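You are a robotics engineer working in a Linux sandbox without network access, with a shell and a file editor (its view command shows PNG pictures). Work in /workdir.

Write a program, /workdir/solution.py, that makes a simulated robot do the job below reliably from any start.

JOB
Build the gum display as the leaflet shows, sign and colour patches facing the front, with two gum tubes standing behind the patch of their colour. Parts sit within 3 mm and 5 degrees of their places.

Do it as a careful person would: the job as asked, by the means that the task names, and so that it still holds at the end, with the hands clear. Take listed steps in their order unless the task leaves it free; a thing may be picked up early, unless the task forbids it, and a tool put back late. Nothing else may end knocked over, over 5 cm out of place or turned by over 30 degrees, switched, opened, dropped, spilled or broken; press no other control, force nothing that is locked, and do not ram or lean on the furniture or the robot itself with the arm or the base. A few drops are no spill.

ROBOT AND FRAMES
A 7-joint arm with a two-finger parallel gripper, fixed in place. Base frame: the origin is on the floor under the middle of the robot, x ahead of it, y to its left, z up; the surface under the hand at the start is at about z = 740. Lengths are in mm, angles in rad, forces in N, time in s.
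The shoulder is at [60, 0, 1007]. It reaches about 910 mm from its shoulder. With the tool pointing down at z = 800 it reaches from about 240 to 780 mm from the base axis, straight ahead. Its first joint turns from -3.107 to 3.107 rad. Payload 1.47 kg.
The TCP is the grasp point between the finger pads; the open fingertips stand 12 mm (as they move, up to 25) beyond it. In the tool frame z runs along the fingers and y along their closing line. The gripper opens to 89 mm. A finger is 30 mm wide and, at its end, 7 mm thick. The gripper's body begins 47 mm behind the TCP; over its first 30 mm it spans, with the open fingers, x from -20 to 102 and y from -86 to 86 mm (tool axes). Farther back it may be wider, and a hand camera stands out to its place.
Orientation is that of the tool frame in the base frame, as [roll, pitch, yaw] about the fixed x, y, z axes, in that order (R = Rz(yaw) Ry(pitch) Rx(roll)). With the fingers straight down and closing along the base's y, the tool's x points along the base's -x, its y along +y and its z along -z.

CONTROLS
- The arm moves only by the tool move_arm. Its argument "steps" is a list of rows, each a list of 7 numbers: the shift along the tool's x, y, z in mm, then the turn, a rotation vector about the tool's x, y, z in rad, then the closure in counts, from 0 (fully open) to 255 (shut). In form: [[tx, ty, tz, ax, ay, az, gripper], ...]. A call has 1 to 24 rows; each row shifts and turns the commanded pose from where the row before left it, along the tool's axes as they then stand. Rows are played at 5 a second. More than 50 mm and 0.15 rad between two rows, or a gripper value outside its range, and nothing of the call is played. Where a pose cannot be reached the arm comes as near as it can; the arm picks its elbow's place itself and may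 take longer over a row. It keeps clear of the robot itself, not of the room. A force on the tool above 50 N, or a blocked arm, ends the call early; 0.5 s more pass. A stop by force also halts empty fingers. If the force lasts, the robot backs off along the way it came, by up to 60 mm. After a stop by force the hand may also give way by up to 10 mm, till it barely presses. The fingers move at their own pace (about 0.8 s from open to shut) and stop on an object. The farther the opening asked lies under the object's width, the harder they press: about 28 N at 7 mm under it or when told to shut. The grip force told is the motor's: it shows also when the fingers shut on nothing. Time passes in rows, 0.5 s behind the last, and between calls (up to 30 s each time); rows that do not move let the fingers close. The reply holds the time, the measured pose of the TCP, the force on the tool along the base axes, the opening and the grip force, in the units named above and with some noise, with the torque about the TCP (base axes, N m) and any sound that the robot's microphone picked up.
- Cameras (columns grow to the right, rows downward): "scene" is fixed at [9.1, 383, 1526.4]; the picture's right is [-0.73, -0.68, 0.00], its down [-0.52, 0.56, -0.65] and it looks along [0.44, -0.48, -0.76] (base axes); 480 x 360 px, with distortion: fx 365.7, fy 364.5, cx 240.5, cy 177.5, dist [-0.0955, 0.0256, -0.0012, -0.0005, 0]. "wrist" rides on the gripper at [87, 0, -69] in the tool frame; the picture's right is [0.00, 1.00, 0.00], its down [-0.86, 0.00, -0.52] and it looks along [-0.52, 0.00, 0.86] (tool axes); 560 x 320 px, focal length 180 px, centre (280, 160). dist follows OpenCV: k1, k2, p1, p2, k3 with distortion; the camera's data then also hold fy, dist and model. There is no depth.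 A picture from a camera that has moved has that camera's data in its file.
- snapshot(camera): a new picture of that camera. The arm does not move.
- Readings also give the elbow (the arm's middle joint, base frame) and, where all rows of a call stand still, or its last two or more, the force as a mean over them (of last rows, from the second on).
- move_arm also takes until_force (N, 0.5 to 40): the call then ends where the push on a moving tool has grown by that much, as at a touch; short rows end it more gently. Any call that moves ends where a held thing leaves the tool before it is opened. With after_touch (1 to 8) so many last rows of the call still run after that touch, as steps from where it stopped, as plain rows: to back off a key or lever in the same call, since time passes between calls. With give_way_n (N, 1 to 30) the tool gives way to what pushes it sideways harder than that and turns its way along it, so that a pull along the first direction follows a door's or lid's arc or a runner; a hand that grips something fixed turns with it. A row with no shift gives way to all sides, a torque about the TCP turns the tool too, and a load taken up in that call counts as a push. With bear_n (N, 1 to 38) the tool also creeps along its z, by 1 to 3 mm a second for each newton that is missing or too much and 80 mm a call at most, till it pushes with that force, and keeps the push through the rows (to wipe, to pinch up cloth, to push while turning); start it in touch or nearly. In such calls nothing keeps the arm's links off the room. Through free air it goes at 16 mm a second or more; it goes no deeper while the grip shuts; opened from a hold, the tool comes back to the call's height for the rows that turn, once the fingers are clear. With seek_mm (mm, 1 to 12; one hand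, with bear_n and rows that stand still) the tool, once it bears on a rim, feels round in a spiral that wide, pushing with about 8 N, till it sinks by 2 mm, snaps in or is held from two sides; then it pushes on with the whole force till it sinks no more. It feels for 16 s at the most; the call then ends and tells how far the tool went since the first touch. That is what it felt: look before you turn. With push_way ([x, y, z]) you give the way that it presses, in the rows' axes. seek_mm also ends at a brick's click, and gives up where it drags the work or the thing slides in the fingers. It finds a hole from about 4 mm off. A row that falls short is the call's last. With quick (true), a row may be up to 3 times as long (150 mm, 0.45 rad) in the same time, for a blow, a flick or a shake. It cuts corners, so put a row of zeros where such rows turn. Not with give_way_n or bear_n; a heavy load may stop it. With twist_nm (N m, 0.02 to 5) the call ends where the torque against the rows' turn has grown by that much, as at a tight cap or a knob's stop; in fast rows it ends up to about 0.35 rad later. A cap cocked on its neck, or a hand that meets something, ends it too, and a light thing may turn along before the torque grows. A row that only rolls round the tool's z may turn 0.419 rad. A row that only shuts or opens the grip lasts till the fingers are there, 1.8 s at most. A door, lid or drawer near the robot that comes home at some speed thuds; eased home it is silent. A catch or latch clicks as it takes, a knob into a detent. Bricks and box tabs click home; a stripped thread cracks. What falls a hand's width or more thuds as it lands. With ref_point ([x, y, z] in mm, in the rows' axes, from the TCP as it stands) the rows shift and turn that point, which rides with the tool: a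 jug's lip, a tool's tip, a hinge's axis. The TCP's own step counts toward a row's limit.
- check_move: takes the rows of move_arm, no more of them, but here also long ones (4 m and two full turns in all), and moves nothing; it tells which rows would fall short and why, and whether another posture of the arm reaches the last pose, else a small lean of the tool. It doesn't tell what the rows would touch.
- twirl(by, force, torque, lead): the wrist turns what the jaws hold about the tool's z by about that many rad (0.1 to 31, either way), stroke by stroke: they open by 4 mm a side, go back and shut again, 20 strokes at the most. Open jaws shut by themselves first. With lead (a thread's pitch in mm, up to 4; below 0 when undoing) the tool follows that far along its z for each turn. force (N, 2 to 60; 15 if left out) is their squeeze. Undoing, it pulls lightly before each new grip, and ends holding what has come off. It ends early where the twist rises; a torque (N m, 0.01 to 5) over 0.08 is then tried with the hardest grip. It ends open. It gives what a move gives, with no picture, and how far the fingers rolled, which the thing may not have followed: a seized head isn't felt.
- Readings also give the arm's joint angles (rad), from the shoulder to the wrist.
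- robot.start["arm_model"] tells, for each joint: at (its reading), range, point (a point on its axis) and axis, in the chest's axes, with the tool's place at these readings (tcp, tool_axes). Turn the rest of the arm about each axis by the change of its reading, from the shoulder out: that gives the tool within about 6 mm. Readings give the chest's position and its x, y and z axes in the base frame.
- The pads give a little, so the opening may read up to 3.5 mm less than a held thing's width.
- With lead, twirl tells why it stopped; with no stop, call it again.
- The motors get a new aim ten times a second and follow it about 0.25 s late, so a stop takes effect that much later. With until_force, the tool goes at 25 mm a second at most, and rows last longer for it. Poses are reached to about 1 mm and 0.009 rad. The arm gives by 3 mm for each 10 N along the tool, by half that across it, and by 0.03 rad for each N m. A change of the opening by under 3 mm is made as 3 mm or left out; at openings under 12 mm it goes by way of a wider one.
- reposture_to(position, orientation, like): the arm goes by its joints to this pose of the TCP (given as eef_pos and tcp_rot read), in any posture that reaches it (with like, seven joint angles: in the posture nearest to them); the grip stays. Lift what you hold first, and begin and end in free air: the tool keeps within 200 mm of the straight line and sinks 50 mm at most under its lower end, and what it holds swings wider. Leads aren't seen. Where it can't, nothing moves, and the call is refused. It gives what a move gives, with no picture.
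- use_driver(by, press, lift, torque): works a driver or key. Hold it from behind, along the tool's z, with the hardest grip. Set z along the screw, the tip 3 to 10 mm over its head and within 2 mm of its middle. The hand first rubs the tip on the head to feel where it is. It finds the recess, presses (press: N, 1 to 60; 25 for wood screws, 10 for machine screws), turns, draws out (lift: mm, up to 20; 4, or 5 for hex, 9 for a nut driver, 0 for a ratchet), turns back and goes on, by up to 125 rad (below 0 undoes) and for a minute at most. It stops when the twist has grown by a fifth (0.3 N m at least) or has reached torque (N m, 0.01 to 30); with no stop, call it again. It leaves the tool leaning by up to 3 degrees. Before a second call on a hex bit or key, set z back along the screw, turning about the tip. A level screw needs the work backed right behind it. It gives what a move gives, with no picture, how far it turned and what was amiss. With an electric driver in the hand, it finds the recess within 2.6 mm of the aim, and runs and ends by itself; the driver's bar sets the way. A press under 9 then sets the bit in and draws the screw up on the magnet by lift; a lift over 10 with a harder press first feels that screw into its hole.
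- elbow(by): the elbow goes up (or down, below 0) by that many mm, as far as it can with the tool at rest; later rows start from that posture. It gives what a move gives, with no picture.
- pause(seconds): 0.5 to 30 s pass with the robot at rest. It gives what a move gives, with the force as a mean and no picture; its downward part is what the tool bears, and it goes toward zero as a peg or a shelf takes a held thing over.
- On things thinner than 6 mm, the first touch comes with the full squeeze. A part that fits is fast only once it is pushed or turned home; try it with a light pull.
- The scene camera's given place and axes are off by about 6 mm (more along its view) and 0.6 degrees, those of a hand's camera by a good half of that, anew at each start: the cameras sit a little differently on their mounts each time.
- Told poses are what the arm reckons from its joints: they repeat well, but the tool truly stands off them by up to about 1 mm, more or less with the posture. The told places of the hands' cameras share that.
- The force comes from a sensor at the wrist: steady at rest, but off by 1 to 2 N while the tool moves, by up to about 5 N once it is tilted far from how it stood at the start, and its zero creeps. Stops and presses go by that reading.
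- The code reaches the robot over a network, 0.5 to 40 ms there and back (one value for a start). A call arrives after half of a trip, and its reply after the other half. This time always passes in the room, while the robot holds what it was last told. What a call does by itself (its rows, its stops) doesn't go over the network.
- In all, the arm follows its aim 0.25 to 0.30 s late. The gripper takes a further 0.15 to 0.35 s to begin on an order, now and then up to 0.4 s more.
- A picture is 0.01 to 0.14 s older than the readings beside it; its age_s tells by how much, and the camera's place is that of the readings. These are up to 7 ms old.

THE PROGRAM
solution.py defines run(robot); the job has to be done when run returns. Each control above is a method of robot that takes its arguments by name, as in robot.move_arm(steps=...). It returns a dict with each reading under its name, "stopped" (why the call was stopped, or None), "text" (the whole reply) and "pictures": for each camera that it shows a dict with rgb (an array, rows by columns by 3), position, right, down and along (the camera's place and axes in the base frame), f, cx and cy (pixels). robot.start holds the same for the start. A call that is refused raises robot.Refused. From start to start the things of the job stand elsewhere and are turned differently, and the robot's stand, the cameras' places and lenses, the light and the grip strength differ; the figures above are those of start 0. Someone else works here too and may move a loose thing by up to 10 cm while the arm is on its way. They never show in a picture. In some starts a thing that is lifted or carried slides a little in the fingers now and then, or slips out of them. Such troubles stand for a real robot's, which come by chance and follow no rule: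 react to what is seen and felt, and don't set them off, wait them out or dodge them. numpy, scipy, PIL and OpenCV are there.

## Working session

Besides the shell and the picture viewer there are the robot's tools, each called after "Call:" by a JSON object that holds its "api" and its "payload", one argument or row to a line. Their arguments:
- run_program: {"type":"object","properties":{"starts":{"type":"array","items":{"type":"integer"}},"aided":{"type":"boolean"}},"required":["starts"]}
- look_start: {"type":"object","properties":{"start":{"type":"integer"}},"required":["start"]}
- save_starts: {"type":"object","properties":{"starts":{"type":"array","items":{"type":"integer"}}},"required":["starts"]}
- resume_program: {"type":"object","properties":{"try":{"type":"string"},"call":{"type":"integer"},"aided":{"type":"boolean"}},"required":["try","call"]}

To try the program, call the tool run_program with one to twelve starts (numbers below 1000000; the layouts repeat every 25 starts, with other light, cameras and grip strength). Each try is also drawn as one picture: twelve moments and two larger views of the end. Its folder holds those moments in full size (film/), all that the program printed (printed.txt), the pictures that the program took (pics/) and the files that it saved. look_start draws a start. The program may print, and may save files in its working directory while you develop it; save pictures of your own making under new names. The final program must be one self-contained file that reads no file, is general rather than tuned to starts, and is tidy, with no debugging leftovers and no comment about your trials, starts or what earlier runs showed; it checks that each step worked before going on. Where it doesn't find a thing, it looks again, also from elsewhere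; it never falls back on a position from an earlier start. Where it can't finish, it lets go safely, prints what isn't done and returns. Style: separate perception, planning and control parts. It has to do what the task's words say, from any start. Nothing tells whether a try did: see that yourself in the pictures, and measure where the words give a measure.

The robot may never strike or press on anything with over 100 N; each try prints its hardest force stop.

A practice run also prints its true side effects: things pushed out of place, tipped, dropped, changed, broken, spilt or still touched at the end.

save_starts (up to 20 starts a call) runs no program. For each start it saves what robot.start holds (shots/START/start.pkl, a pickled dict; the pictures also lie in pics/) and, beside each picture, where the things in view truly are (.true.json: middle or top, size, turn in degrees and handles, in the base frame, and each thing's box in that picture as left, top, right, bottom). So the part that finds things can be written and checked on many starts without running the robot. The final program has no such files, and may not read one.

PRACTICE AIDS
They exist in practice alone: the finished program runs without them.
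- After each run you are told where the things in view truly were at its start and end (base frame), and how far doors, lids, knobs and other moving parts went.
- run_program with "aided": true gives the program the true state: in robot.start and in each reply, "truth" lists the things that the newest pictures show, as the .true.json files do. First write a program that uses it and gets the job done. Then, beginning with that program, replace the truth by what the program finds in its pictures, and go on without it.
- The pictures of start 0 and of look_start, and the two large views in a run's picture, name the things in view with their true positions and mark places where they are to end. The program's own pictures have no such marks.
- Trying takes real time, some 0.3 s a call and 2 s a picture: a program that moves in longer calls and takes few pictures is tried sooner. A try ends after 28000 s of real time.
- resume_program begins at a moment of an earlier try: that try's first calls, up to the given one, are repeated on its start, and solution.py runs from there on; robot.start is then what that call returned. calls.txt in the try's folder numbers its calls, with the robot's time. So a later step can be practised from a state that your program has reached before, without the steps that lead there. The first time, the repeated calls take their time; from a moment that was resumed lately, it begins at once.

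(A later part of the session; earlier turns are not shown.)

```bash
cd /workdir && cat src/c_find.py
```

```text
# ======================================================================================
# Perception: finding things
# ======================================================================================

class Chart:
    """Views laid flat onto level slices of a square region, to spot the tops of upright things."""

    def __init__(self, views, centre, radius, cell=2.0):
        self.views, self.cell, self.ballots = views, cell, {}
        ticks = np.arange(-radius, radius + cell, cell)
        self.ground = np.stack(np.meshgrid(ticks, ticks, indexing="ij"), axis=-1) + centre[:2]

    def slice(self, colour, height):
        """Per cell: the likeness to the colour, and the direction of edges beside that colour.

        The direction is a complex number with twice the angle of the edge's normal."""
        points = np.dstack([self.ground, np.full(self.ground.shape[:2], height)])
        seen, like, edges = 0, 0, 0
        for view in self.views:
            places, inside = view.project(points)
            steepness = unit(view.eye - points)[..., 2]
            weight = inside * pixels(view.open_pixels, places) * ramp(steepness, 0.4, 0.7)
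            tones = pixels(view.tones, places)
            slope = cv2.Sobel(tones, -1, 0, 1, scale=1 / 8) + 1j * cv2.Sobel(tones, -1, 1, 0, scale=1 / 8)
            near = pixels(view.likeness(colour), places)
            edge = (slope ** 2).sum(axis=2) / ((np.abs(slope) ** 2).sum(axis=2) + 7 ** 2)
            seen, like = seen + weight, like + weight * near
            edges = edges + weight * edge * cv2.dilate(near, np.ones((5, 5), np.uint8))
        seen = np.maximum(seen, min(1.5, 0.7 * len(self.views)))
        return like / seen, np.complex64(gaussian_filter(edges / seen, 0.6))

    def votes(self, shape, floor):
        """The places of the shape's top, its yaws, and how well each pair fits the edges."""
        points, normals, probe = shape.crown
        levels, layer = np.unique(np.round((points[:, 2] - probe[2]) / 6) * 6 + probe[2], return_inverse=True)
        likes, edges = zip(*(self.slice(shape.colour, floor + level) for level in levels))
        cells = np.argwhere(likes[np.abs(levels - probe[2]).argmin()] > 0.25)
        border = int(np.linalg.norm(points - probe, axis=1).max() / self.cell) + 2
        edges = np.pad(np.array(edges), ((0, 0), (border, border), (border, border)))
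        yaws = np.arange(0, shape.period, min(2 / border, 0.1)) if shape.period else np.zeros(1)
        origins = np.ravel_multi_index((0, *(cells + border).T), edges.shape)[:, None]
        scores = []
        for yaw in yaws:
            steps = np.rint((points - probe) @ turn(Z * yaw).T / self.cell).astype(int)
            strides = (layer * edges.shape[1] + steps[:, 0]) * edges.shape[2] + steps[:, 1]
            directions = np.complex64(np.exp(-2j * (normals + yaw)) / len(points))
            scores.append((edges.ravel()[origins + strides] @ directions).real)
        return extruded(self.ground[tuple(cells.T)], 2, floor + probe[2]), yaws, np.array(scores)

    def candidates(self, shape, floor, count, taken=()):
        """The likeliest poses of a shape that stands at the floor's height, away from known bodies."""
        if (shape, floor) not in self.ballots:
            self.ballots[shape, floor] = self.votes(shape, floor)
        places, yaws, scores = self.ballots[shape, floor]
        scores, poses = scores.copy(), []
        for body in taken:
            scores[:, body.shape.box.distance(carry(inverse(body.pose), places)) < 8] = 0
        while len(poses) < count and scores.max(initial=0) > 0.06:
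            row, column = np.unravel_index(scores.argmax(), scores.shape)
            poses.append(upright(places[column], yaws[row]) @ pose(-shape.crown[2]))
            alike = np.abs(wrapped(yaws - yaws[row])) < 1.6
            scores[np.ix_(alike, np.linalg.norm(places - places[column], axis=1) < 14)] = 0
        return poses

    def find(self, name, mat, known):
        """The best fit of an upright part of that name that isn't known yet, or None."""
        shape, (lift, sunk) = SHAPES[name], footing(name)
        best, body = 0.42, None
        for guess in self.candidates(shape, mat + lift, 3, known):
            views = sorted(self.views, key=lambda view: np.linalg.norm(view.eye - guess[:3, 3]))[:6]
            trial = Body(name, shape, guess, sunk)
            result = locate(views, trial, known, 4)
            note("   ", name, result.pose[:3, 3], np.degrees(heading(result.pose)), result.support, result.count)  #DEV
            trial = trial.at(result.pose)
            if result.support > best and result.count > 25 and not any(overlap(trial, other) for other in known):
                best, body = result.support, trial
        return body


def overlap(body, other):
    """Whether two bodies claim the same room."""
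    middle = np.mean(body.shape.bounds, axis=0)
    inner = carry(body.pose, middle + 0.8 * (body.shape.skin[::5] - middle))
    return (other.shape.hull.distance(carry(inverse(other.pose), inner)) < 3).mean() > 0.1


def locate(views, body, scenery, slack, rise=0.2):
    """Fits an upright body whose place is known to within the slack, and its height to within the rise."""
    span = np.abs(body.shape.bounds[1][:2]).max()
    steps = np.linspace(-slack, slack, 2 * int(slack / 1.2) + 1)
    ranges = {0: steps, 1: steps}
    if body.shape.period:
        ranges[5] = np.linspace(-1, 1, 11) * min(slack / span, 0.15)
    scale = max(view.focal[0] / np.linalg.norm(view.eye - body.position) for view in views)
    start = search(views, [body], scenery, body.pose, ranges, np.ceil(2 * slack * scale) + 2)
    spread = (slack, slack, rise, 0.002, 0.002, slack / span if body.shape.period else 1e-4)
    return fit(views, [body], scenery, body.pose, spread, start)


def calibrate(sightings, mount, display):
    """The hand camera's pose on the tool and the display's pose that best explain the sightings.

    A sighting is a pose of the tool with the fit of the base in a picture taken from there."""
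    arm_doubt = np.diag(np.repeat([0.3, 0.001], 3) ** 2)
    whiteners = [np.linalg.inv(np.linalg.cholesky(2 * seen.doubt + arm_doubt)) for _, seen in sightings]

    def misses(unknowns):
        new_mount, new_display = nudged(mount, unknowns[:6]), nudged(display, unknowns[6:])
        rows = [unknowns[:6] / np.repeat([3.5, 0.007], 3), new_display[2, :2] / 0.001]
        for (tool, seen), whitener in zip(sightings, whiteners):
            rows.append(whitener @ offset(seen.pose, tool @ mount @ inverse(tool @ new_mount) @ new_display))
        return np.concatenate(rows)

    best = least_squares(misses, np.zeros(12), loss="soft_l1", f_scale=2, x_scale=np.tile(np.repeat([1, 0.005], 3), 2))
    note("calibration", best.x[:6] * [1, 1, 1, 1e3, 1e3, 1e3], "rms", np.sqrt(np.mean(misses(best.x) ** 2)))  #DEV
    return nudged(mount, best.x[:6]), nudged(display, best.x[6:])


def mat_colour(views, display):
    """The colour of the mat round the base, by which the other colours are judged."""
    ring = carry(display, [(x, y, -BASE_HEIGHT) for x in (BASE_FRONT - 20, BASE_BACK + 20) for y in range(-100, 101, 5)])
    return np.median(np.vstack([pixels(view.rgb, places)[inside]
                                for view in views for places, inside in [view.project(ring)]]), axis=0)


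def face_colours(view, body, scenery, points, colours):
    """How much the given points of a body look like each of the colours, or None if they don't show."""
    points = carry(body.pose, points)
    places, shown = view.project(points)
    for other in scenery + [body, view.hand]:
        shown &= ~view.hides(other, points, -0.2 if other is body else 1.0)
    if shown.mean() < 0.3:
        return None
    return np.array([pixels(view.likeness(colour), places[shown]).mean() for colour in colours])


def read_patches(view, wall, scenery):
    """The colours of the low wall's patches from left to right, if its front shows them all."""
    scores = []
    for lane in LANES:
        patch = [(-THICKNESS / 2, lane + y, PATCH_HEIGHT + z) for y in np.linspace(-13, 13, 9) for z in (-5, -2, 2, 5)]
        scores.append(face_colours(view, wall, scenery, patch, FLAVOURS))
    if any(score is None for score in scores):
        return None
    note("patches", np.array(scores))  #DEV
    rows, columns = linear_sum_assignment(np.array(scores), maximize=True)
    if np.sort(np.array(scores)[rows, columns])[1] < 0.15:
        return None
    return [FLAVOURS[column] for column in columns]


def printed_side(views, sign, scenery):
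    """Positive if the sign's green face is its front, negative if it is its back, near 0 if unseen."""
    greens = []
    for x in (-1.5, 1.5):
        face = [(x, y, z) for y in np.linspace(-95, 95, 20) for z in np.linspace(35, 68, 6)]
        seen = [face_colours(view, sign, scenery, face, ["teal"]) for view in views
                if np.sign(x) * unit(carry(inverse(sign.pose), view.eye) - (0, 0, 50))[0] > 0.25]
        greens.append([green[0] - 0.2 for green in seen if green is not None])
    note("sign greens", *map(np.array, greens))  #DEV
    return max(greens[0], default=0) - max(greens[1], default=0)
```

```bash
cd /workdir && cat src/d_plan.py src/e_arm.py
```

```text
# ======================================================================================
# Planning
# ======================================================================================

DOWN = np.diag([-1.0, 1.0, -1.0])


def tool_turn(yaw, lean=0.0):
    """The tool pointing down with its camera looking towards the yaw; a lean lifts the camera."""
    return turn(Z * yaw) @ turn(Y * lean) @ DOWN


def tool_yaw(tool):
    return np.arctan2(-tool[0, 1], tool[1, 1])


def azimuth(frame):
    return np.arctan2(frame[1, 3], frame[0, 3])


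def wrist_angle(tool):
    """Roughly where the last joint stands with the tool at this pose."""
    return wrapped(np.pi + azimuth(tool) - tool_yaw(tool))


def between(start, end, shares):
    """Poses on the straight way between two, with the turn that keeps the wrist off its stop."""
    spin = wrapped(azimuth(end) - azimuth(start)) + wrist_angle(start) - wrist_angle(end)
    rest = Rotation.from_matrix(start[:3, :3].T @ turn(-Z * spin) @ end[:3, :3]).as_rotvec()
    return [pose(start[:3, 3] + share * (end[:3, 3] - start[:3, 3]),
                 turn(Z * spin * share) @ start[:3, :3] @ turn(rest * share)) for share in shares]


def way(start, end, stride, swing=0.14):
    """Even steps from one pose to another, none longer than the stride or the swing."""
    first = offset(start, between(start, end, [0.01])[0]) * 100
    count = int(max(np.linalg.norm(first[:3]) / stride, 1.1 * np.linalg.norm(first[3:]) / swing)) + 1
    shares = np.arange(1, count + 1) / count
    if count > 2 and stride > 15:
        shares = np.r_[0.25 / count, 0.9 / count, (np.arange(1, count - 1) + 0.8) / count, 1 - 0.3 / count, 1]
    return between(start, end, shares)


def clearance(mover, bodies, lifts=(0,)):
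    """The least gap between a body and the others, also when it is raised by each of the lifts."""
    back = inverse(mover.pose)
    cloud = np.vstack([carry(back @ body.pose, body.shape.skin) for body in bodies] + [np.full((1, 3), 999.0)])
    cloud = np.vstack([cloud - lift * back[:3, 2] for lift in lifts])
    low, high = mover.shape.bounds
    cloud = cloud[((cloud > low - 15) & (cloud < high + 15)).all(axis=1)]
    return min(solid.distance(cloud).min(initial=15) for solid in mover.shape.solids)


def route(start, end, load, bodies, floor):
    """Up, across and down, high enough for the load (bodies in the tool's frame) to pass over all."""
    corners = np.vstack([carry(body.pose, body.shape.hull.corners) for body in load])
    hang = max(-(corners @ tool[2, :3]).min() for tool in (start, end))
    span = end[:2, 3] - start[:2, 3]
    for body in bodies:
        points = carry(body.pose, body.shape.skin[::7]) - [*start[:2, 3], 0]
        share = np.clip(points[:, :2] @ span / (span @ span + 1), 0, 1)
        if (np.linalg.norm(points[:, :2] - share[:, None] * span, axis=1) < 130).any():
            floor = max(floor, carry(body.pose, body.shape.hull.corners)[:, 2].max())
    rises = [floor + 22 + hang - tool[2, 3] for tool in (start, end)]
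    return [shifted(tool, Z * rise) for tool, rise in zip((start, end), rises) if rise > 1] + [end]


@dataclass
class Step:
    """A part and its place in the display; it first meets its neighbours at `entry` over that place."""
    name: str
    place: tuple
    entry: float
    sidestep: float = 0.0  # to the left, just over the place, to let a finger past a neighbour

    @property
    def goal(self):
        return pose(self.place)


def building_steps():
    sides = (-1, 1)
    return [*(Step("side panel", (0, side * SLOT_Y, -SLOT_DEPTH), SLOT_DEPTH) for side in sides),
            Step("step block", (WALL_PITCH / 2, 0, 0), 26),
            Step("tall wall", (WALL_PITCH, 0, 0), 81),
            Step("medium wall", (0, 0, 0), 66),
            Step("low wall", (-WALL_PITCH, 0, 0), 52),
            *(Step("lane divider", (0, lane * LANE_PITCH, DIVIDER_LEVEL), 74 - DIVIDER_LEVEL) for lane in (1, 0, -1)),
            *(Step("sign post", (POST_X, side * POST_Y, -SOCKET_DEPTH), SOCKET_DEPTH) for side in sides),
            Step("header sign", (POST_X, 0, POST_HEIGHT - SOCKET_DEPTH - FORK_DEPTH), FORK_DEPTH)]


def stocking_steps(colours):
    """The back row, then the front row; colours are those of the patches from left to right."""
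    return [Step(f"{colour} gum tube", (x, y, z), 80 - z, -2.5 * (y < LANES[0]))
            for x, z in ((WALL_PITCH / 2, STEP_HEIGHT), (-WALL_PITCH / 2, 0)) for colour, y in zip(colours, LANES)]


@dataclass
class Grip:
    """The ways to take a part from above, best first."""
    axis: int       # of the part, along which the fingers close
    spots: tuple    # along the part's top
    depths: tuple   # of the fingertips under the top
    leans: tuple = (0.0, 0.15, -0.15, 0.3, -0.3, 0.45)
    gap: float = 5.0  # between each finger and the part when it is let go


GRIPS = {
    "panel": Grip(1, (5, 24), (26, 20)),
    "block": Grip(0, (0, 15, -15), (20, 15, 11), gap=4),
    "wall": Grip(0, (0, 24, -24), (24, 18)),
    "divider": Grip(1, (24, -24), (20, 15)),
    "post": Grip(1, (0,), (30, 24), gap=4),
    "sign": Grip(0, (0, 20, -20), (26, 20), gap=6),
    "tube": Grip(1, (0,), (16, 13, 10), (0.2, 0.0, 0.35, 0.5), gap=1.8),
}


@dataclass
class Grasp:
    part: Body
    hold: np.ndarray  # the tool's pose in the part's frame
    width: float
    gap: float

    @property
    def tool(self):
        return self.part.pose @ self.hold

    @property
    def opening(self):
        return self.width + 2 * max(self.gap, 5)


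def grasps(part, rolls=(0.0,)):
    """All ways to take the part, each with a cost; a roll tips the hand towards one finger."""
    grip = GRIPS[part.name.split()[-1]]
    width = 2 * part.shape.bounds[1][grip.axis]
    choices = (grip.spots, grip.depths, grip.leans if rolls == (0.0,) else (0.0,), rolls, (0, np.pi))
    for picks in product(*map(enumerate, choices)):
        ranks, (along, depth, lean, roll, side) = zip(*picks)
        spot = np.eye(3)[1 - grip.axis] * along
        spot[2] = part.shape.top(spot[None])[0] - depth
        axes = tool_turn(side + np.pi / 2 * (1 + grip.axis), lean) @ turn(X * roll)
        hold = pose(spot, axes) @ pose(-Z * fingertip(width))
        yield np.dot(ranks, (1.5, 1.2, 1, 0.5, 0.1)), Grasp(part, hold, width, grip.gap)


def spun(grasp):
    """The grasp itself or, on a round part, the same grasp from all sides, each with a cost."""
    if grasp.part.shape.period:
        return [(0, grasp)]
    easiest = azimuth(grasp.part.pose) + np.pi - tool_yaw(grasp.hold)
    return [(0.3 * abs(spin), replace(grasp, part=grasp.part.at(upright(grasp.part.position, easiest + spin))))
            for spin in np.linspace(-2, 2, 9)]


def hand_room(tool, opening, bodies):
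    """The room round the hand on its way straight down to the pose; none if the wrist can't turn so."""
    if abs(wrist_angle(tool)) > 2.5:
        return 0.0
    return clearance(hand(tool, opening), bodies, lifts=(0, 12, 30, 55, 85))


def in_sight(tool, mount, bodies):
    """Whether the hand camera sees the place between the fingers."""
    eye, middle = (tool @ mount)[:3, 3], tool[None, :3, 3]
    return not any(body.shape.hull.blocks(carry(inverse(body.pose), eye), carry(inverse(body.pose), middle), 2)[0]
                   for body in bodies)


def roomy_grasps(part, goal, others, mount, rolls=(0.0,)):
    """The grasps that leave the hand room where the part stands and at its goal, best first."""
    def crowding(room):
        return 0.7 * max(6 - room, 0)

    here, there = (nearby(others, frame[:3, 3], 260) for frame in (part.pose, goal))
    options = []
    for cost, plain in grasps(part, rolls):
        tool = goal @ plain.hold
        room = hand_room(tool, plain.width + 2 * plain.gap, there)
        if room < 1 or not in_sight(tool, mount, there) or clearance(hand(plain.tool, plain.opening), [part]) < 2:
            continue
        for spin_cost, grasp in spun(plain):
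            other_room = hand_room(grasp.tool, grasp.opening, here)
            if other_room > 1.5:
                options.append((cost + spin_cost + crowding(room) + crowding(other_room), grasp))
                grasp.rooms = np.array([room, other_room])  #DEV
    return [grasp for _, grasp in sorted(options, key=lambda option: option[0])]


def nearby(bodies, point, distance):
    return [body for body in bodies if np.linalg.norm(body.position[:2] - point[:2]) < distance]


def clearing(part, others):
    """A pose close by at which the part stands free and the hand has room to take it, or None."""
    others = nearby(others, part.position, 320)
    for distance in (15, 25, 35, 50, 70):
        rooms = {}
        for shift in circle(distance, 8):
            stops = [part.at(part.pose @ pose([*shift * share, 3])) for share in (0.5, 1)]
            if clearance(stops[0], others) > 0 and clearance(stops[1], others) > 5:
                spot = part.at(part.pose @ pose([*shift, 0]))
                rooms[spot] = max(hand_room(grasp.tool, grasp.opening, others) for cost, grasp in grasps(spot) if cost < 1.3)
        if max(rooms.values(), default=0) > 6:
            return max(rooms, key=rooms.get).pose
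    return None


# ======================================================================================
# Control
# ======================================================================================

SHUT = 255


def closure_for(opening):
    return float(np.interp(opening, (0, 11.9, 22.7, 36.7, 54, 72.1, FULL_OPENING), (SHUT, 220, 190, 150, 100, 50, 0)))


def nearest_on(path, tool):
    """The pose on the path that the tool has got to; the tool's own if it has left the path."""
    poses = [nudged(before, share * offset(before, after))
             for before, after in zip(path, path[1:]) for share in np.linspace(0, 1, 11)]
    misses = [np.linalg.norm(offset(tool, other) * np.repeat([1, 100], 3)) for other in poses]
    return poses[np.argmin(misses)] if min(misses) < 2.5 else tool


class Arm:
    """Moves the tool along paths of poses and keeps track of what it was told."""

    def __init__(self, robot):
        self.robot = robot
        self.reading = robot.start
        self.aim = self.tool
        self.closure = closure_for(self.opening)

    @property
    def tool(self):
        return pose(self.reading["eef_pos"], Rotation.from_euler("xyz", self.reading["tcp_rot"]).as_matrix())

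    @property
    def opening(self):
        return self.reading["gripper_width"]

    def rows(self, path):
        return [[*map(float, offset(before, after)), self.closure] for before, after in zip([self.aim] + path, path)]

    def play(self, path, **options):
        """Follows the path; False if it was stopped on the way."""
        for first in range(0, len(path), 24):
            piece = path[first:first + 24]
            self.reading = self.robot.move_arm(steps=self.rows(piece), **options)
            if "heard" in self.reading["text"].lower() or "thud" in self.reading["text"]: note("SOUND", self.reading["text"])  #DEV
            if self.reading["stopped"]:
                note("   stopped:", self.reading["stopped"].replace("the force on the tool changed by as much as was asked", "touch")[:110], self.tool[:3, 3], self.reading["force"])  #DEV
                self.aim = nearest_on([self.aim] + piece, self.tool)
                return False
            self.aim = piece[-1]
        return True

    def reaches(self, *poses):
        """Whether the tool can go to these poses, one after another."""
        path = []
        for before, after in zip((self.aim,) + poses, poses):
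            path += between(before, after, (1 / 3, 2 / 3, 1))
        text = self.robot.check_move(steps=self.rows(path))["text"]
        if "every row is in reach" not in text: note("check:", text[:300])  #DEV
        return "every row is in reach" in text

    def move(self, *poses, stride=42.0):
        """Goes through free air by way of the poses and comes to rest at the last."""
        path = []
        for before, after in zip((self.aim,) + poses, poses):
            path += way(before, after, stride)
        if not self.play(path + [poses[-1]] * 2):
            raise Trouble(f"the arm was stopped on its way ({self.reading['stopped']})")
        error = offset(self.tool, poses[-1])
        if np.linalg.norm(error[:3]) > 1.2 or np.abs(error[3:]).max() > 0.008:
            note("move error", error * [1, 1, 1, 1e3, 1e3, 1e3])  #DEV
            self.aim = self.tool
            self.play(way(self.aim, poses[-1], stride) + [poses[-1]] * 2)

    def shift(self, shift, stride, **options):
        """Moves straight by the shift from where the tool was last told to be."""
        return self.play(way(self.aim, shifted(self.aim, shift), stride), **options)

    def feel(self, *poses, force=4.0):
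        """Goes slowly by way of the poses till the tool touches something; False if it did."""
        path = []
        for before, after in zip((self.aim,) + poses, poses):
            path += way(before, after, 1.8)
        return self.play(path, until_force=force)

    def rest(self, rows=2):
        self.play([self.aim] * rows)

    def set_fingers(self, closure):
        self.closure = closure
        self.rest(3)

    def line_up(self, goal, points):
        """Brings points that ride with the tool as near to their level place as the motors' steps allow."""
        best, least = None, np.inf
        for _ in range(4):
            tool = self.tool
            misses = (carry(goal, points) - carry(tool, points))[:, :2]
            worst = np.linalg.norm(misses, axis=1).max()
            note("   line up", misses.ravel(), offset(tool, goal)[3:] * 1000)  #DEV
            if worst < least:
                best, least = self.aim, worst
            if least < 0.5:
                return
            spin = wrapped(tool_yaw(goal) - tool_yaw(tool))
            self.play([pose(self.aim[:3, 3] + [*0.7 * misses.mean(axis=0), 0], turn(Z * 0.7 * spin) @ self.aim[:3, :3])] * 3)
        self.play([best] * 3)
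```

```bash
cd /workdir && cat src/f_job.py src/z_dev.py
```

```text
# ======================================================================================
# The job
# ======================================================================================

MAT_LEVEL = 747.0
KIT = [step.name for step in sorted(building_steps() + stocking_steps(FLAVOURS),
                                    key=lambda step: -SHAPES[step.name].bounds[1][2])]
HALF_TURN = upright((0, 0, 0), np.pi)


class Bench:
    """What is known of the bench, and the looking by which it is kept up to date."""

    def __init__(self, robot, arm):
        self.robot, self.arm = robot, arm
        self.mount = inverse(arm.tool) @ told_place(robot.start["pictures"]["wrist"])
        self.grey = None
        self.display = None
        self.built = [Body("base", BASE, pose(), -5)]  # in the display's frame
        self.loose, self.racks, self.views = [], [], []

    @property
    def mat(self):
        return self.display[2, 3] - BASE_HEIGHT

    def assembly(self):
        return [] if self.display is None else moved(self.built, pose(), self.display)

    def things(self, but=None):
        return [body for body in self.assembly() + self.loose if body is not but]

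    def obstacles(self, but=None):
        return self.things(but) + self.racks

    def snap(self):
        picture = self.robot.snapshot(camera="wrist")["pictures"]["wrist"]
        tool = self.arm.tool
        keep(self, picture, tool)  #DEV
        return View(picture, tool @ self.mount, hand(tool, self.arm.opening), self.grey)

    def way_to(self, start, end, held=None):
        load = [hand(pose(), FULL_OPENING)] + [held] * bool(held)
        return route(start, end, load, self.things(), MAT_LEVEL + 85)

    def travel(self, end, held=None):
        self.arm.move(*self.way_to(self.arm.aim, end, held))

    def look(self, target, distance, stances):
        """A view of the target from the first stance (yaw and lean) that the arm can take, or None."""
        for yaw, lean in stances:
            camera = tool_turn(yaw, lean) @ self.mount[:3, :3]
            tool = pose(target - distance * camera[:, 2], camera) @ inverse(self.mount)
            if hand_room(tool, self.arm.opening, self.obstacles()) > 12:
                if self.arm.reaches(*self.way_to(self.arm.aim, tool)):
                    self.travel(tool)
                    return self.snap()
        return None

    def look_down(self, target, distance):
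        yaw = np.arctan2(target[1], target[0]) if self.display is None else heading(self.display)
        return self.look(target, distance, [(yaw + np.pi + spin, lean) for spin in (0, 1.2, -1.2) for lean in (0.4, 0.15)])

    def find_display(self):
        """Looks where the scene camera sees a likely base, then all over the bench."""
        level = MAT_LEVEL + BASE_HEIGHT
        picture = self.robot.snapshot(camera="scene")["pictures"]["scene"]
        chart = Chart([View(picture, told_place(picture))], 350 * X, 600, cell=5)
        targets = [guess[:3, 3] for guess in chart.candidates(BASE, level, 1)]
        targets += [turn(Z * angle) @ (520, 0, level) for angle in (0, 0.6, -0.6, 1.2, -1.2, 1.8, -1.8)]
        for target in targets:
            view = self.look_down(target, 410)
            guesses = Chart([view], target, 300, cell=3).candidates(BASE, level, 3) if view else []
            fits = [locate([view], self.built[0].at(guess), [], 12, 4) for guess in guesses]
            note("base", [(round(float(f.support), 2), f.count) for f in fits])  #DEV
            best = max(fits, key=lambda result: result.count, default=None)
            if best and best.support > 0.6 and best.count > 80 and self.measure_display(best.pose):
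                return
        raise Trouble("the display's base was not found")

    def measure_display(self, rough):
        """Looks at the base from all sides, which also tells how the camera sits on the hand."""
        sightings, views = [], []
        for yaw, lean in ((np.pi, 0.4), (np.pi / 2, 0.4), (np.pi / 2, 0), (np.pi, 0), (-np.pi / 2, 0), (-np.pi / 2, 0.4)):
            view = self.look(carry(rough, 10 * X), 275 - 70 * lean, [(heading(rough) + yaw, lean)])
            if not view:
                continue
            if not sightings:
                turns = [locate([view], self.built[0].at(guess), [], 9, 4) for guess in (rough, rough @ pose(21 * X) @ HALF_TURN)]
                note("turns", [(round(float(f.support), 2), f.count) for f in turns])  #DEV
                rough = max(turns, key=lambda result: result.count).pose
            near = locate([view], self.built[0].at(rough), [], 9, 4).pose
            seen = fit([view], [self.built[0].at(near)], [], near, np.repeat([10, 0.03], 3))
            if seen.support > 0.6:
                sightings.append((view.hand.pose, seen))
                views.append(view)
        if len(sightings) < 4:
            return False
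        self.grey = mat_colour(views, rough)
        self.mount, self.display = calibrate(sightings, self.mount, rough)
        note("display", self.display[:3, 3], np.degrees(heading(self.display)), "grey", self.grey)  #DEV
        return True

    def survey(self, spots, distance):
        """Looks down at the spots and adds the parts of the kit that aren't known yet."""
        views = [view for spot in spots if (view := self.look_down(spot, distance))]
        self.views += views
        middle = np.mean(spots, axis=0)
        chart = Chart(views, middle, np.abs(spots - middle).max() + 140)
        for name in self.missing() if views else ():
            part = chart.find(name, self.mat, self.things())
            if part:
                if part.shape.period < 4 and part.pose[:3, 0] @ self.display[:3, 0] < 0:
                    part.pose = part.pose @ HALF_TURN
                note("found", name, offset(self.display, part.pose) * [1, 1, 1, 57.3, 57.3, 57.3])  #DEV
                self.loose.append(part)
                self.racks += [rack_under(part)] * (part.sunk > 2)

    def missing(self):
        names = list(KIT)
        for body in self.built[1:] + self.loose:
            names.remove(body.name)
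        return names

    def survey_all(self):
        lines = ((20, 1), (-110, -1), (-240, 1))
        self.survey(carry(self.display, [(x, way * y, 30) for x, way in lines for y in (-270, -90, 90, 270)]), 265)

    def search_round(self, point):
        self.survey(np.array([*point[:2], self.mat + 50]) + extruded(circle(75, 4), 2, 0), 250)

    def sight(self, view, body):
        """The fit of an upright body that should stand where it was last seen."""
        span = np.abs(body.shape.bounds[1][:2]).max()
        spread = (1.5, 1.5, 0.1, 0.002, 0.002, min(1.5 / span, 0.03) if body.shape.period else 1e-4)
        result = fit([view], [body], self.things(body), body.pose, spread, reaches=(4, 2.5, 1.5))
        note("   see", body.name, offset(body.pose, result.pose) * [1, 1, 1, 1e3, 1e3, 1e3], result.support, result.count, result.expected, SHARES)  #DEV
        return result

    def confirm(self, part):
        """Checks that the part and its free-standing neighbours are where they were; finds them again if not."""
        view = self.snap()
        seen = self.sight(view, part)
        gone = [part] * (seen.support < 0.55)
        for body in nearby(self.loose, part.position, 190):
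            if body is not part and body.sunk < 2:
                result = self.sight(view, body)
                gone += [body] * (result.expected > 25 and result.support < 0.3)
        part.pose = seen.pose
        for body in gone:
            note("gone", body.name, body.position)  #DEV
            self.loose.remove(body)
            self.search_round(body.position)
        return not gone

    def sight_assembly(self, view, held):
        """The display's pose as this view shows it."""
        spread = (1.2, 1.2, 0.1, 0.0003, 0.0003, 0.004)
        result = fit([view], self.assembly(), self.loose + [held.at(view.hand.pose @ held.pose)], self.display, spread,
                     reaches=(3, 2, 1.2))
        note("   display", offset(self.display, result.pose) * [1, 1, 1, 1e3, 1e3, 1e3], result.support, result.count)  #DEV
        return result.pose

    def sight_held(self, view, held):
        """The held part as this view shows it, in the tool's frame."""
        tool = view.hand.pose
        body = held.at(tool @ held.pose)
        for spread in ((4, 1, 4, 0.008, 0.05, 0.008), (1.0, 1, 0.1, 0.004, 0.001, 0.006)):
            result = fit([view], [body], self.things(), tool, spread, reaches=(4, 2.5, 1.5, 1.2))
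            note("   held", offset(tool, result.pose) * [1, 1, 1, 1e3, 1e3, 1e3], np.sqrt(np.diag(result.doubt)) * [1, 1, 1, 1e3, 1e3, 1e3], result.support, result.count)  #DEV
        return held.at(inverse(tool) @ result.pose @ held.pose)


class Job:
    """Takes the leaflet's steps in their order."""

    def __init__(self, robot):
        self.arm = Arm(robot)
        self.bench = Bench(robot, self.arm)
        self.colours = None

    def run(self):
        self.bench.find_display()
        self.bench.survey_all()
        for step in building_steps():
            self.take_step(step)
        for step in stocking_steps(self.colours):
            self.take_step(step)
        self.arm.shift(Z * 100, 30)

    def take_step(self, step):
        note("=====", step.name, step.place, "call", CALLS[0])  #DEV
        for _ in range(6):
            try:
                part = self.choose(step)
                if step.name == "low wall":
                    self.face_patches(part)
                if step.name == "header sign" and printed_side(self.bench.views, part, self.bench.things(part)) < 0:
                    part.pose = part.pose @ HALF_TURN
                grasp, held = self.pick(part, step)
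                self.insert(step, grasp, held)
                return
            except Setback as setback:
                print(f"{step.name}: {setback}; trying again")
        raise Trouble(f"the {step.name} could not be put in place")

    def choose(self, step):
        parts = [body for body in self.bench.loose if body.name == step.name]
        if not parts:
            raise Trouble(f"no {step.name} was found")
        return min(parts, key=lambda body: np.linalg.norm(body.position - carry(self.bench.display, step.place)))

    def face_patches(self, wall):
        """Finds the wall's face with the patches, makes that its front, and reads them."""
        for _ in range(2):
            stances = [(heading(wall.pose) + spin, lean) for lean in (0, -0.25) for spin in (0.5, -0.5, 0.9, -0.9, 0)]
            view = self.bench.look(carry(wall.pose, PATCH_HEIGHT * Z), 210, stances)
            self.colours = view and read_patches(view, wall, self.bench.things(wall))
            note("colours", self.colours)  #DEV
            if self.colours:
                return
            wall.pose = wall.pose @ HALF_TURN
        raise Trouble("the low wall's colour patches could not be read")

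    def plan(self, part, goal, entry, rolls=(0.0,)):
        """The best grasp with which the arm reaches the part and its goal, or None."""
        bench = self.bench
        for grasp in roomy_grasps(part, goal, bench.obstacles(part), bench.mount, rolls)[:25]:
            seat, held = goal @ grasp.hold, part.at(inverse(grasp.hold))
            carrying = bench.way_to(grasp.tool, shifted(seat, Z * (entry + 8)), held)
            if self.arm.reaches(shifted(grasp.tool, 50 * Z), grasp.tool, *carrying, seat):
                note("grasp", grasp.hold[:3, 3], np.degrees([tool_yaw(grasp.hold), np.arccos(-grasp.hold[2, 2])]), grasp.rooms)  #DEV
                return grasp
        return None

    def close_on(self, part, grasp):
        """Takes a last look at the part, goes down to it and grips it; gives the grasp as it was made."""
        arm, bench = self.arm, self.bench
        arm.closure = closure_for(grasp.opening)
        bench.travel(shifted(grasp.tool, 45 * Z))
        part.pose = grasp.part.pose
        if not bench.confirm(part):
            raise Setback("things have been moved")
        grasp = replace(grasp, part=part)
        arm.play(way(arm.aim, shifted(grasp.tool, 34 * Z), 6) + way(shifted(grasp.tool, 34 * Z), grasp.tool, 4), until_force=6)
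        arm.rest()
        note("   at grasp", offset(grasp.tool, arm.tool) * [1, 1, 1, 1e3, 1e3, 1e3])  #DEV
        arm.set_fingers(SHUT)
        note("   closed", arm.opening, arm.reading["finger_force"], arm.reading["force"], offset(grasp.tool, arm.tool) * [1, 1, 1, 1e3, 1e3, 1e3])  #DEV
        if abs(arm.opening - grasp.width) > 0.3 * grasp.width + 1:
            raise Trouble(f"the fingers did not close on the {part.name}")
        return grasp

    def drag_clear(self, part):
        arm, bench = self.arm, self.bench
        spot = clearing(part, bench.obstacles(part))
        grasp = spot is not None and self.plan(part, spot, 0, rolls=(0.2, -0.2, 0.3, -0.3, 0.4, -0.4))
        if not grasp:
            raise Trouble(f"the hand has no room to take the {part.name}")
        self.close_on(part, grasp)
        arm.shift(3 * Z, 2)
        arm.shift(spot[:3, 3] - part.position, 4, until_force=10)
        arm.shift(-3 * Z, 1, until_force=4)
        arm.set_fingers(closure_for(grasp.opening))
        arm.shift(50 * Z, 12)
        bench.loose.remove(part)
        bench.search_round(spot[:3, 3])

    def pick(self, part, step):
        arm, bench = self.arm, self.bench
        grasp = self.plan(part, bench.display @ step.goal @ pose(Y * step.sidestep), step.entry)
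        if not grasp:
            self.drag_clear(part)
            raise Setback("it had to be drawn clear first")
        grasp = self.close_on(part, grasp)
        slip = offset(grasp.tool, arm.tool) * (1, 0, 1, 0, 1, 0)
        held = part.at(inverse(nudged(grasp.hold, slip)), sunk=-1)
        bench.loose.remove(part)
        note("   A")
        held = bench.sight_held(bench.snap(), held)
        arm.shift(Z * (part.sunk + 8), 4, until_force=15)
        note("   lifted", arm.opening, arm.reading["force"], arm.reading["text"][-200:] if "sound" in arm.reading["text"].lower() else "")  #DEV
        return grasp, held

    def insert(self, step, grasp, held):
        arm, bench = self.arm, self.bench
        bench.travel(shifted(bench.display @ step.goal @ inverse(held.pose), Z * (step.entry + 8)), held)
        for attempt in range(3):
            view = bench.snap()
            note("   width", arm.opening)  #DEV
            if arm.opening < 0.5 * grasp.width:
                raise Trouble("lost it")
            seen = bench.sight_held(view, held)
            seat = bench.sight_assembly(view, seen) @ step.goal @ inverse(seen.pose)
            above = shifted(seat, Z * (step.entry + 4))
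            arm.move(above)
            low, high = held.shape.bounds
            arm.line_up(above, carry(seen.pose, [0.9 * low * (1, 1, 0), 0.9 * high * (1, 1, 0)]))
            if self.lower(seat, bench.display[:3, 1] * step.sidestep):
                break
            arm.move(shifted(seat, Z * (step.entry + 8)), stride=10)
        else:
            raise Trouble(f"the {step.name} does not go in")
        arm.shift(-3 * Z, 0.7, until_force=8)
        note("   pressed", arm.tool[2, 3] - seat[2, 3], arm.reading["force"], arm.reading["torque"])  #DEV
        arm.set_fingers(closure_for(grasp.width + 2 * grasp.gap))
        arm.shift(12 * Z, 4)
        arm.move(shifted(arm.aim, 35 * Z))
        placed = Body(step.name, held.shape, bench.display @ step.goal)
        view = bench.snap()
        result = fit([view], [placed], bench.things(), placed.pose, (0.7, 0.7, 3, 0.03, 0.03, 0.005) if placed.shape.period else (3, 3, 0.1, 0.002, 0.002, 1e-4), reaches=(4, 2.5, 1.5))
        note("   placed", offset(placed.pose, result.pose) * [1, 1, 1, 1e3, 1e3, 1e3], result.support)
        bench.built.append(Body(step.name, held.shape, step.goal, max(-step.place[2], 0) + 1))

    def lower(self, seat, sidestep):
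        """Lowers the held part, feeling round for the way in where it is stopped; True once it is down."""
        arm = self.arm
        bottom = shifted(arm.aim, Z * (seat[2, 3] - arm.tool[2, 3]))
        stops = [(24 * Z, 0), (16 * Z, 1), (2 * Z, 1), (1 * Z, 0)] if sidestep.any() else []
        arm.feel(*(shifted(bottom, rise + share * sidestep) for rise, share in stops), shifted(bottom, -5 * Z))
        level, probes = np.inf, []
        for _ in range(24):
            gap = arm.tool[2, 3] - seat[2, 3]
            note("   gap", gap, arm.reading["force"], arm.reading["torque"], (arm.tool[:3, 3] - seat[:3, 3]))  #DEV
            if gap < 3.5:
                return True
            if gap < level - 2:
                level, centre = gap, arm.tool[:3, 3]
                probes = [(0, 0), *circle(2.2, 4), *circle(3.2, 8)[1::2]]
            if not probes:
                break
            spot = pose(centre + turn(Z * heading(self.bench.display)) @ (*probes.pop(0), 1.5), arm.aim[:3, :3])
            arm.shift(1.5 * Z, 2)
            arm.feel(spot, shifted(spot, -Z * (level + 6.5)))
        return False


def run(robot):
    robot = counted(robot)  #DEV
    try:
        Job(robot).run()
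    except Trouble as trouble:
        print("Not finished:", trouble)
    finally:  #DEV
        dump()  #DEV


np.set_printoptions(precision=2, suppress=True, linewidth=200)
CALLS = [0]
KEPT = {}
SHARES = np.zeros(3)
LOG = []
def note(*items):
    LOG.append(" ".join(str(round(float(i), 2) if isinstance(i, (float, np.floating)) else i) for i in items))
class counted:
    def __init__(self, robot): self.robot = robot
    def __getattr__(self, name):
        thing = getattr(self.robot, name)
        if callable(thing) and name[0].islower():
            def call(**kw):
                CALLS[0] += 1
                return thing(**kw)
            return call
        return thing
def keep(bench, picture, tool):
    note("   snap", CALLS[0])
    KEPT[CALLS[0]] = dict(tool=tool, mount=bench.mount, opening=bench.arm.opening, grey=bench.grey, display=bench.display,
                          built=[(b.name, b.pose, b.sunk) for b in bench.built], loose=[(b.name, b.pose, b.sunk) for b in bench.loose])
def dump():
    import pickle
    pickle.dump(KEPT, open("kept.pkl", "wb"))
    open("log.txt", "w").write("\n".join(LOG) + "\n")
```

```bash
cd /workdir; cat sub.py kv.py dv.py t_s.py; ls runs
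```

```text
def sub(path,pairs):
    s=open(path).read()
    for a,b in pairs:
        assert s.count(a)==1,(path,a,s.count(a))
        s=s.replace(a,b)
    open(path,'w').write(s)
def between(path,start,end,new):
    s=open(path).read()
    assert s.count(start)==1,(start,s.count(start))
    i=s.index(start); j=s.index(end,i+1) if end else len(s)
    open(path,'w').write(s[:i]+new+s[j:])
from dv import *
def kept(run):
    return pickle.load(open(run+'/kept.pkl','rb'))
def state(run,n,K=None):
    K=K or kept(run); k=K[n]
    files=sorted(glob.glob(run+'/pics/*_wrist.png'),key=lambda f:int(f.split('/')[-1].split('_')[0]))[1:]
    pic=loadpic(files[sorted(K).index(n)][:-4])
    v=View(pic,k['tool']@k['mount'],hand(k['tool'],k['opening']),k['grey'])
    sh=lambda n: BASE if n=='base' else SHAPES[n]
    built=[Body(a,sh(a),k['display']@p,s) for a,p,s in k['built']] if k['display'] is not None else []
    loose=[Body(a,sh(a),p,s) for a,p,s in k['loose']]
    return v,built,loose,k
import json,glob,pickle,time
from full import *
np.set_printoptions(precision=2,suppress=True,linewidth=170)
def loadpic(path):
    c=json.load(open(path+'.json')); c['rgb']=cv2.imread(path+'.png')[:,:,::-1].copy(); return c
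def draw(view,bodies,scenery=[],s=2,reach=1.5,flip=True):
    im=cv2.resize(np.uint8(255*(view.rgb[:,:,::-1]/255)**.8),None,fx=s,fy=s,interpolation=cv2.INTER_CUBIC)
    for t in trace_all([view],bodies,scenery,reach):
        m,ok=t.peaks(reach)
        for p,a,o,c in zip(t.places,m,ok,t.crowded):
            col=(255,0,255) if c else (0,255,0) if o and abs(a)<.7 else (0,255,255) if o else (255,255,0)
            cv2.circle(im,tuple(np.int32(((p+.5)*s-.5)*16)),12,col,-1,cv2.LINE_AA,4)
    return im[::-1,::-1].copy() if flip else im
def grid(ims,cols,out='tmp/a.png'):
    ims=list(ims)
    while len(ims)%cols: ims.append(ims[0]*0)
    cv2.imwrite(out,np.vstack([np.hstack(ims[i:i+cols]) for i in range(0,len(ims),cols)]))
def load_survey(d):
    L,display,mount,S=pickle.load(open(d+'/survey.pkl','rb'))
    V=[View(dict(rgb=rgb,f=f,cx=280,cy=160),pl,hand(t,88.8)) for rgb,f,pl,t in L]
    ring=carry(display,[(x,y,-20) for x in (-95,-85,110,120) for y in range(-100,101,10)])
    g=np.median(np.vstack([pixels(v.rgb,p[i]) for v in V[:6] for p,i in [v.project(ring)] if i.any()]),axis=0)
    for v in V: v.grey=g
    return V,display,mount,g
from kv import *
import sys,re,copy
for r in sys.argv[1:]:
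  K=kept(r)
  L=open(r+'/log.txt').read().split('\n'); print(r); out=[]
  for i,l in enumerate(L):
    if l.startswith('====='): name=l[6:l.index(' (')]; first=True
    if l.startswith('grasp'):
        q=[float(x) for x in re.findall(r'-?\d+\.?\d*',l)]; hold=pose(q[:3],tool_turn(*np.radians(q[3:5])))
    if l.strip()=='A': na=int(L[i+1].split()[-1])
    if 'width' in l and first:
        first=False
        n=int(L[i-1].split()[-1]); a,b,lo,k=state(r,na,K); v,_,_,_=state(r,n,K)
        body=Body(name,SHAPES[name],k['tool']@inverse(hold),footing(name)[1]+2)
        res=fit([a],[body],[],k['tool'],(1.5,1,.1,.004,.001,.006),reaches=(4,2.5,1.5))
        body=body.at(res.pose@inverse(hold))
        v.place,v.hand=a.place,a.hand
        old,new=(Traces(w,body,[],4) for w in (a,v))
        m,f=old.peaks(1.5); cross=f&(np.abs(old.normals[:,1])>.7)
        m2,f2=new.peaks(1.2,m); m3,f3=new.peaks(4,m)
        w=old.trust*cross
        out.append(f"{name[:6]}:{cross.sum()}/{(w*~f2).sum()/max(w.sum(),1e-9):.2f}/{(w*(~f2&f3)).sum()/max(w.sum(),1e-9):.2f}")
  print(*out)
002_start1
004_start0
005_start0
006_start0
007_start0
008_start0
009_start0
010_start0
011_start0
012_start0
012_start16
012_start19
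012_start4
013_start0
014_start0
014_start19
015_start0
015_start19
016_start0
017_start19
017_start2
017_start3
017_start5
018_start3
019_start3
020_start5
```

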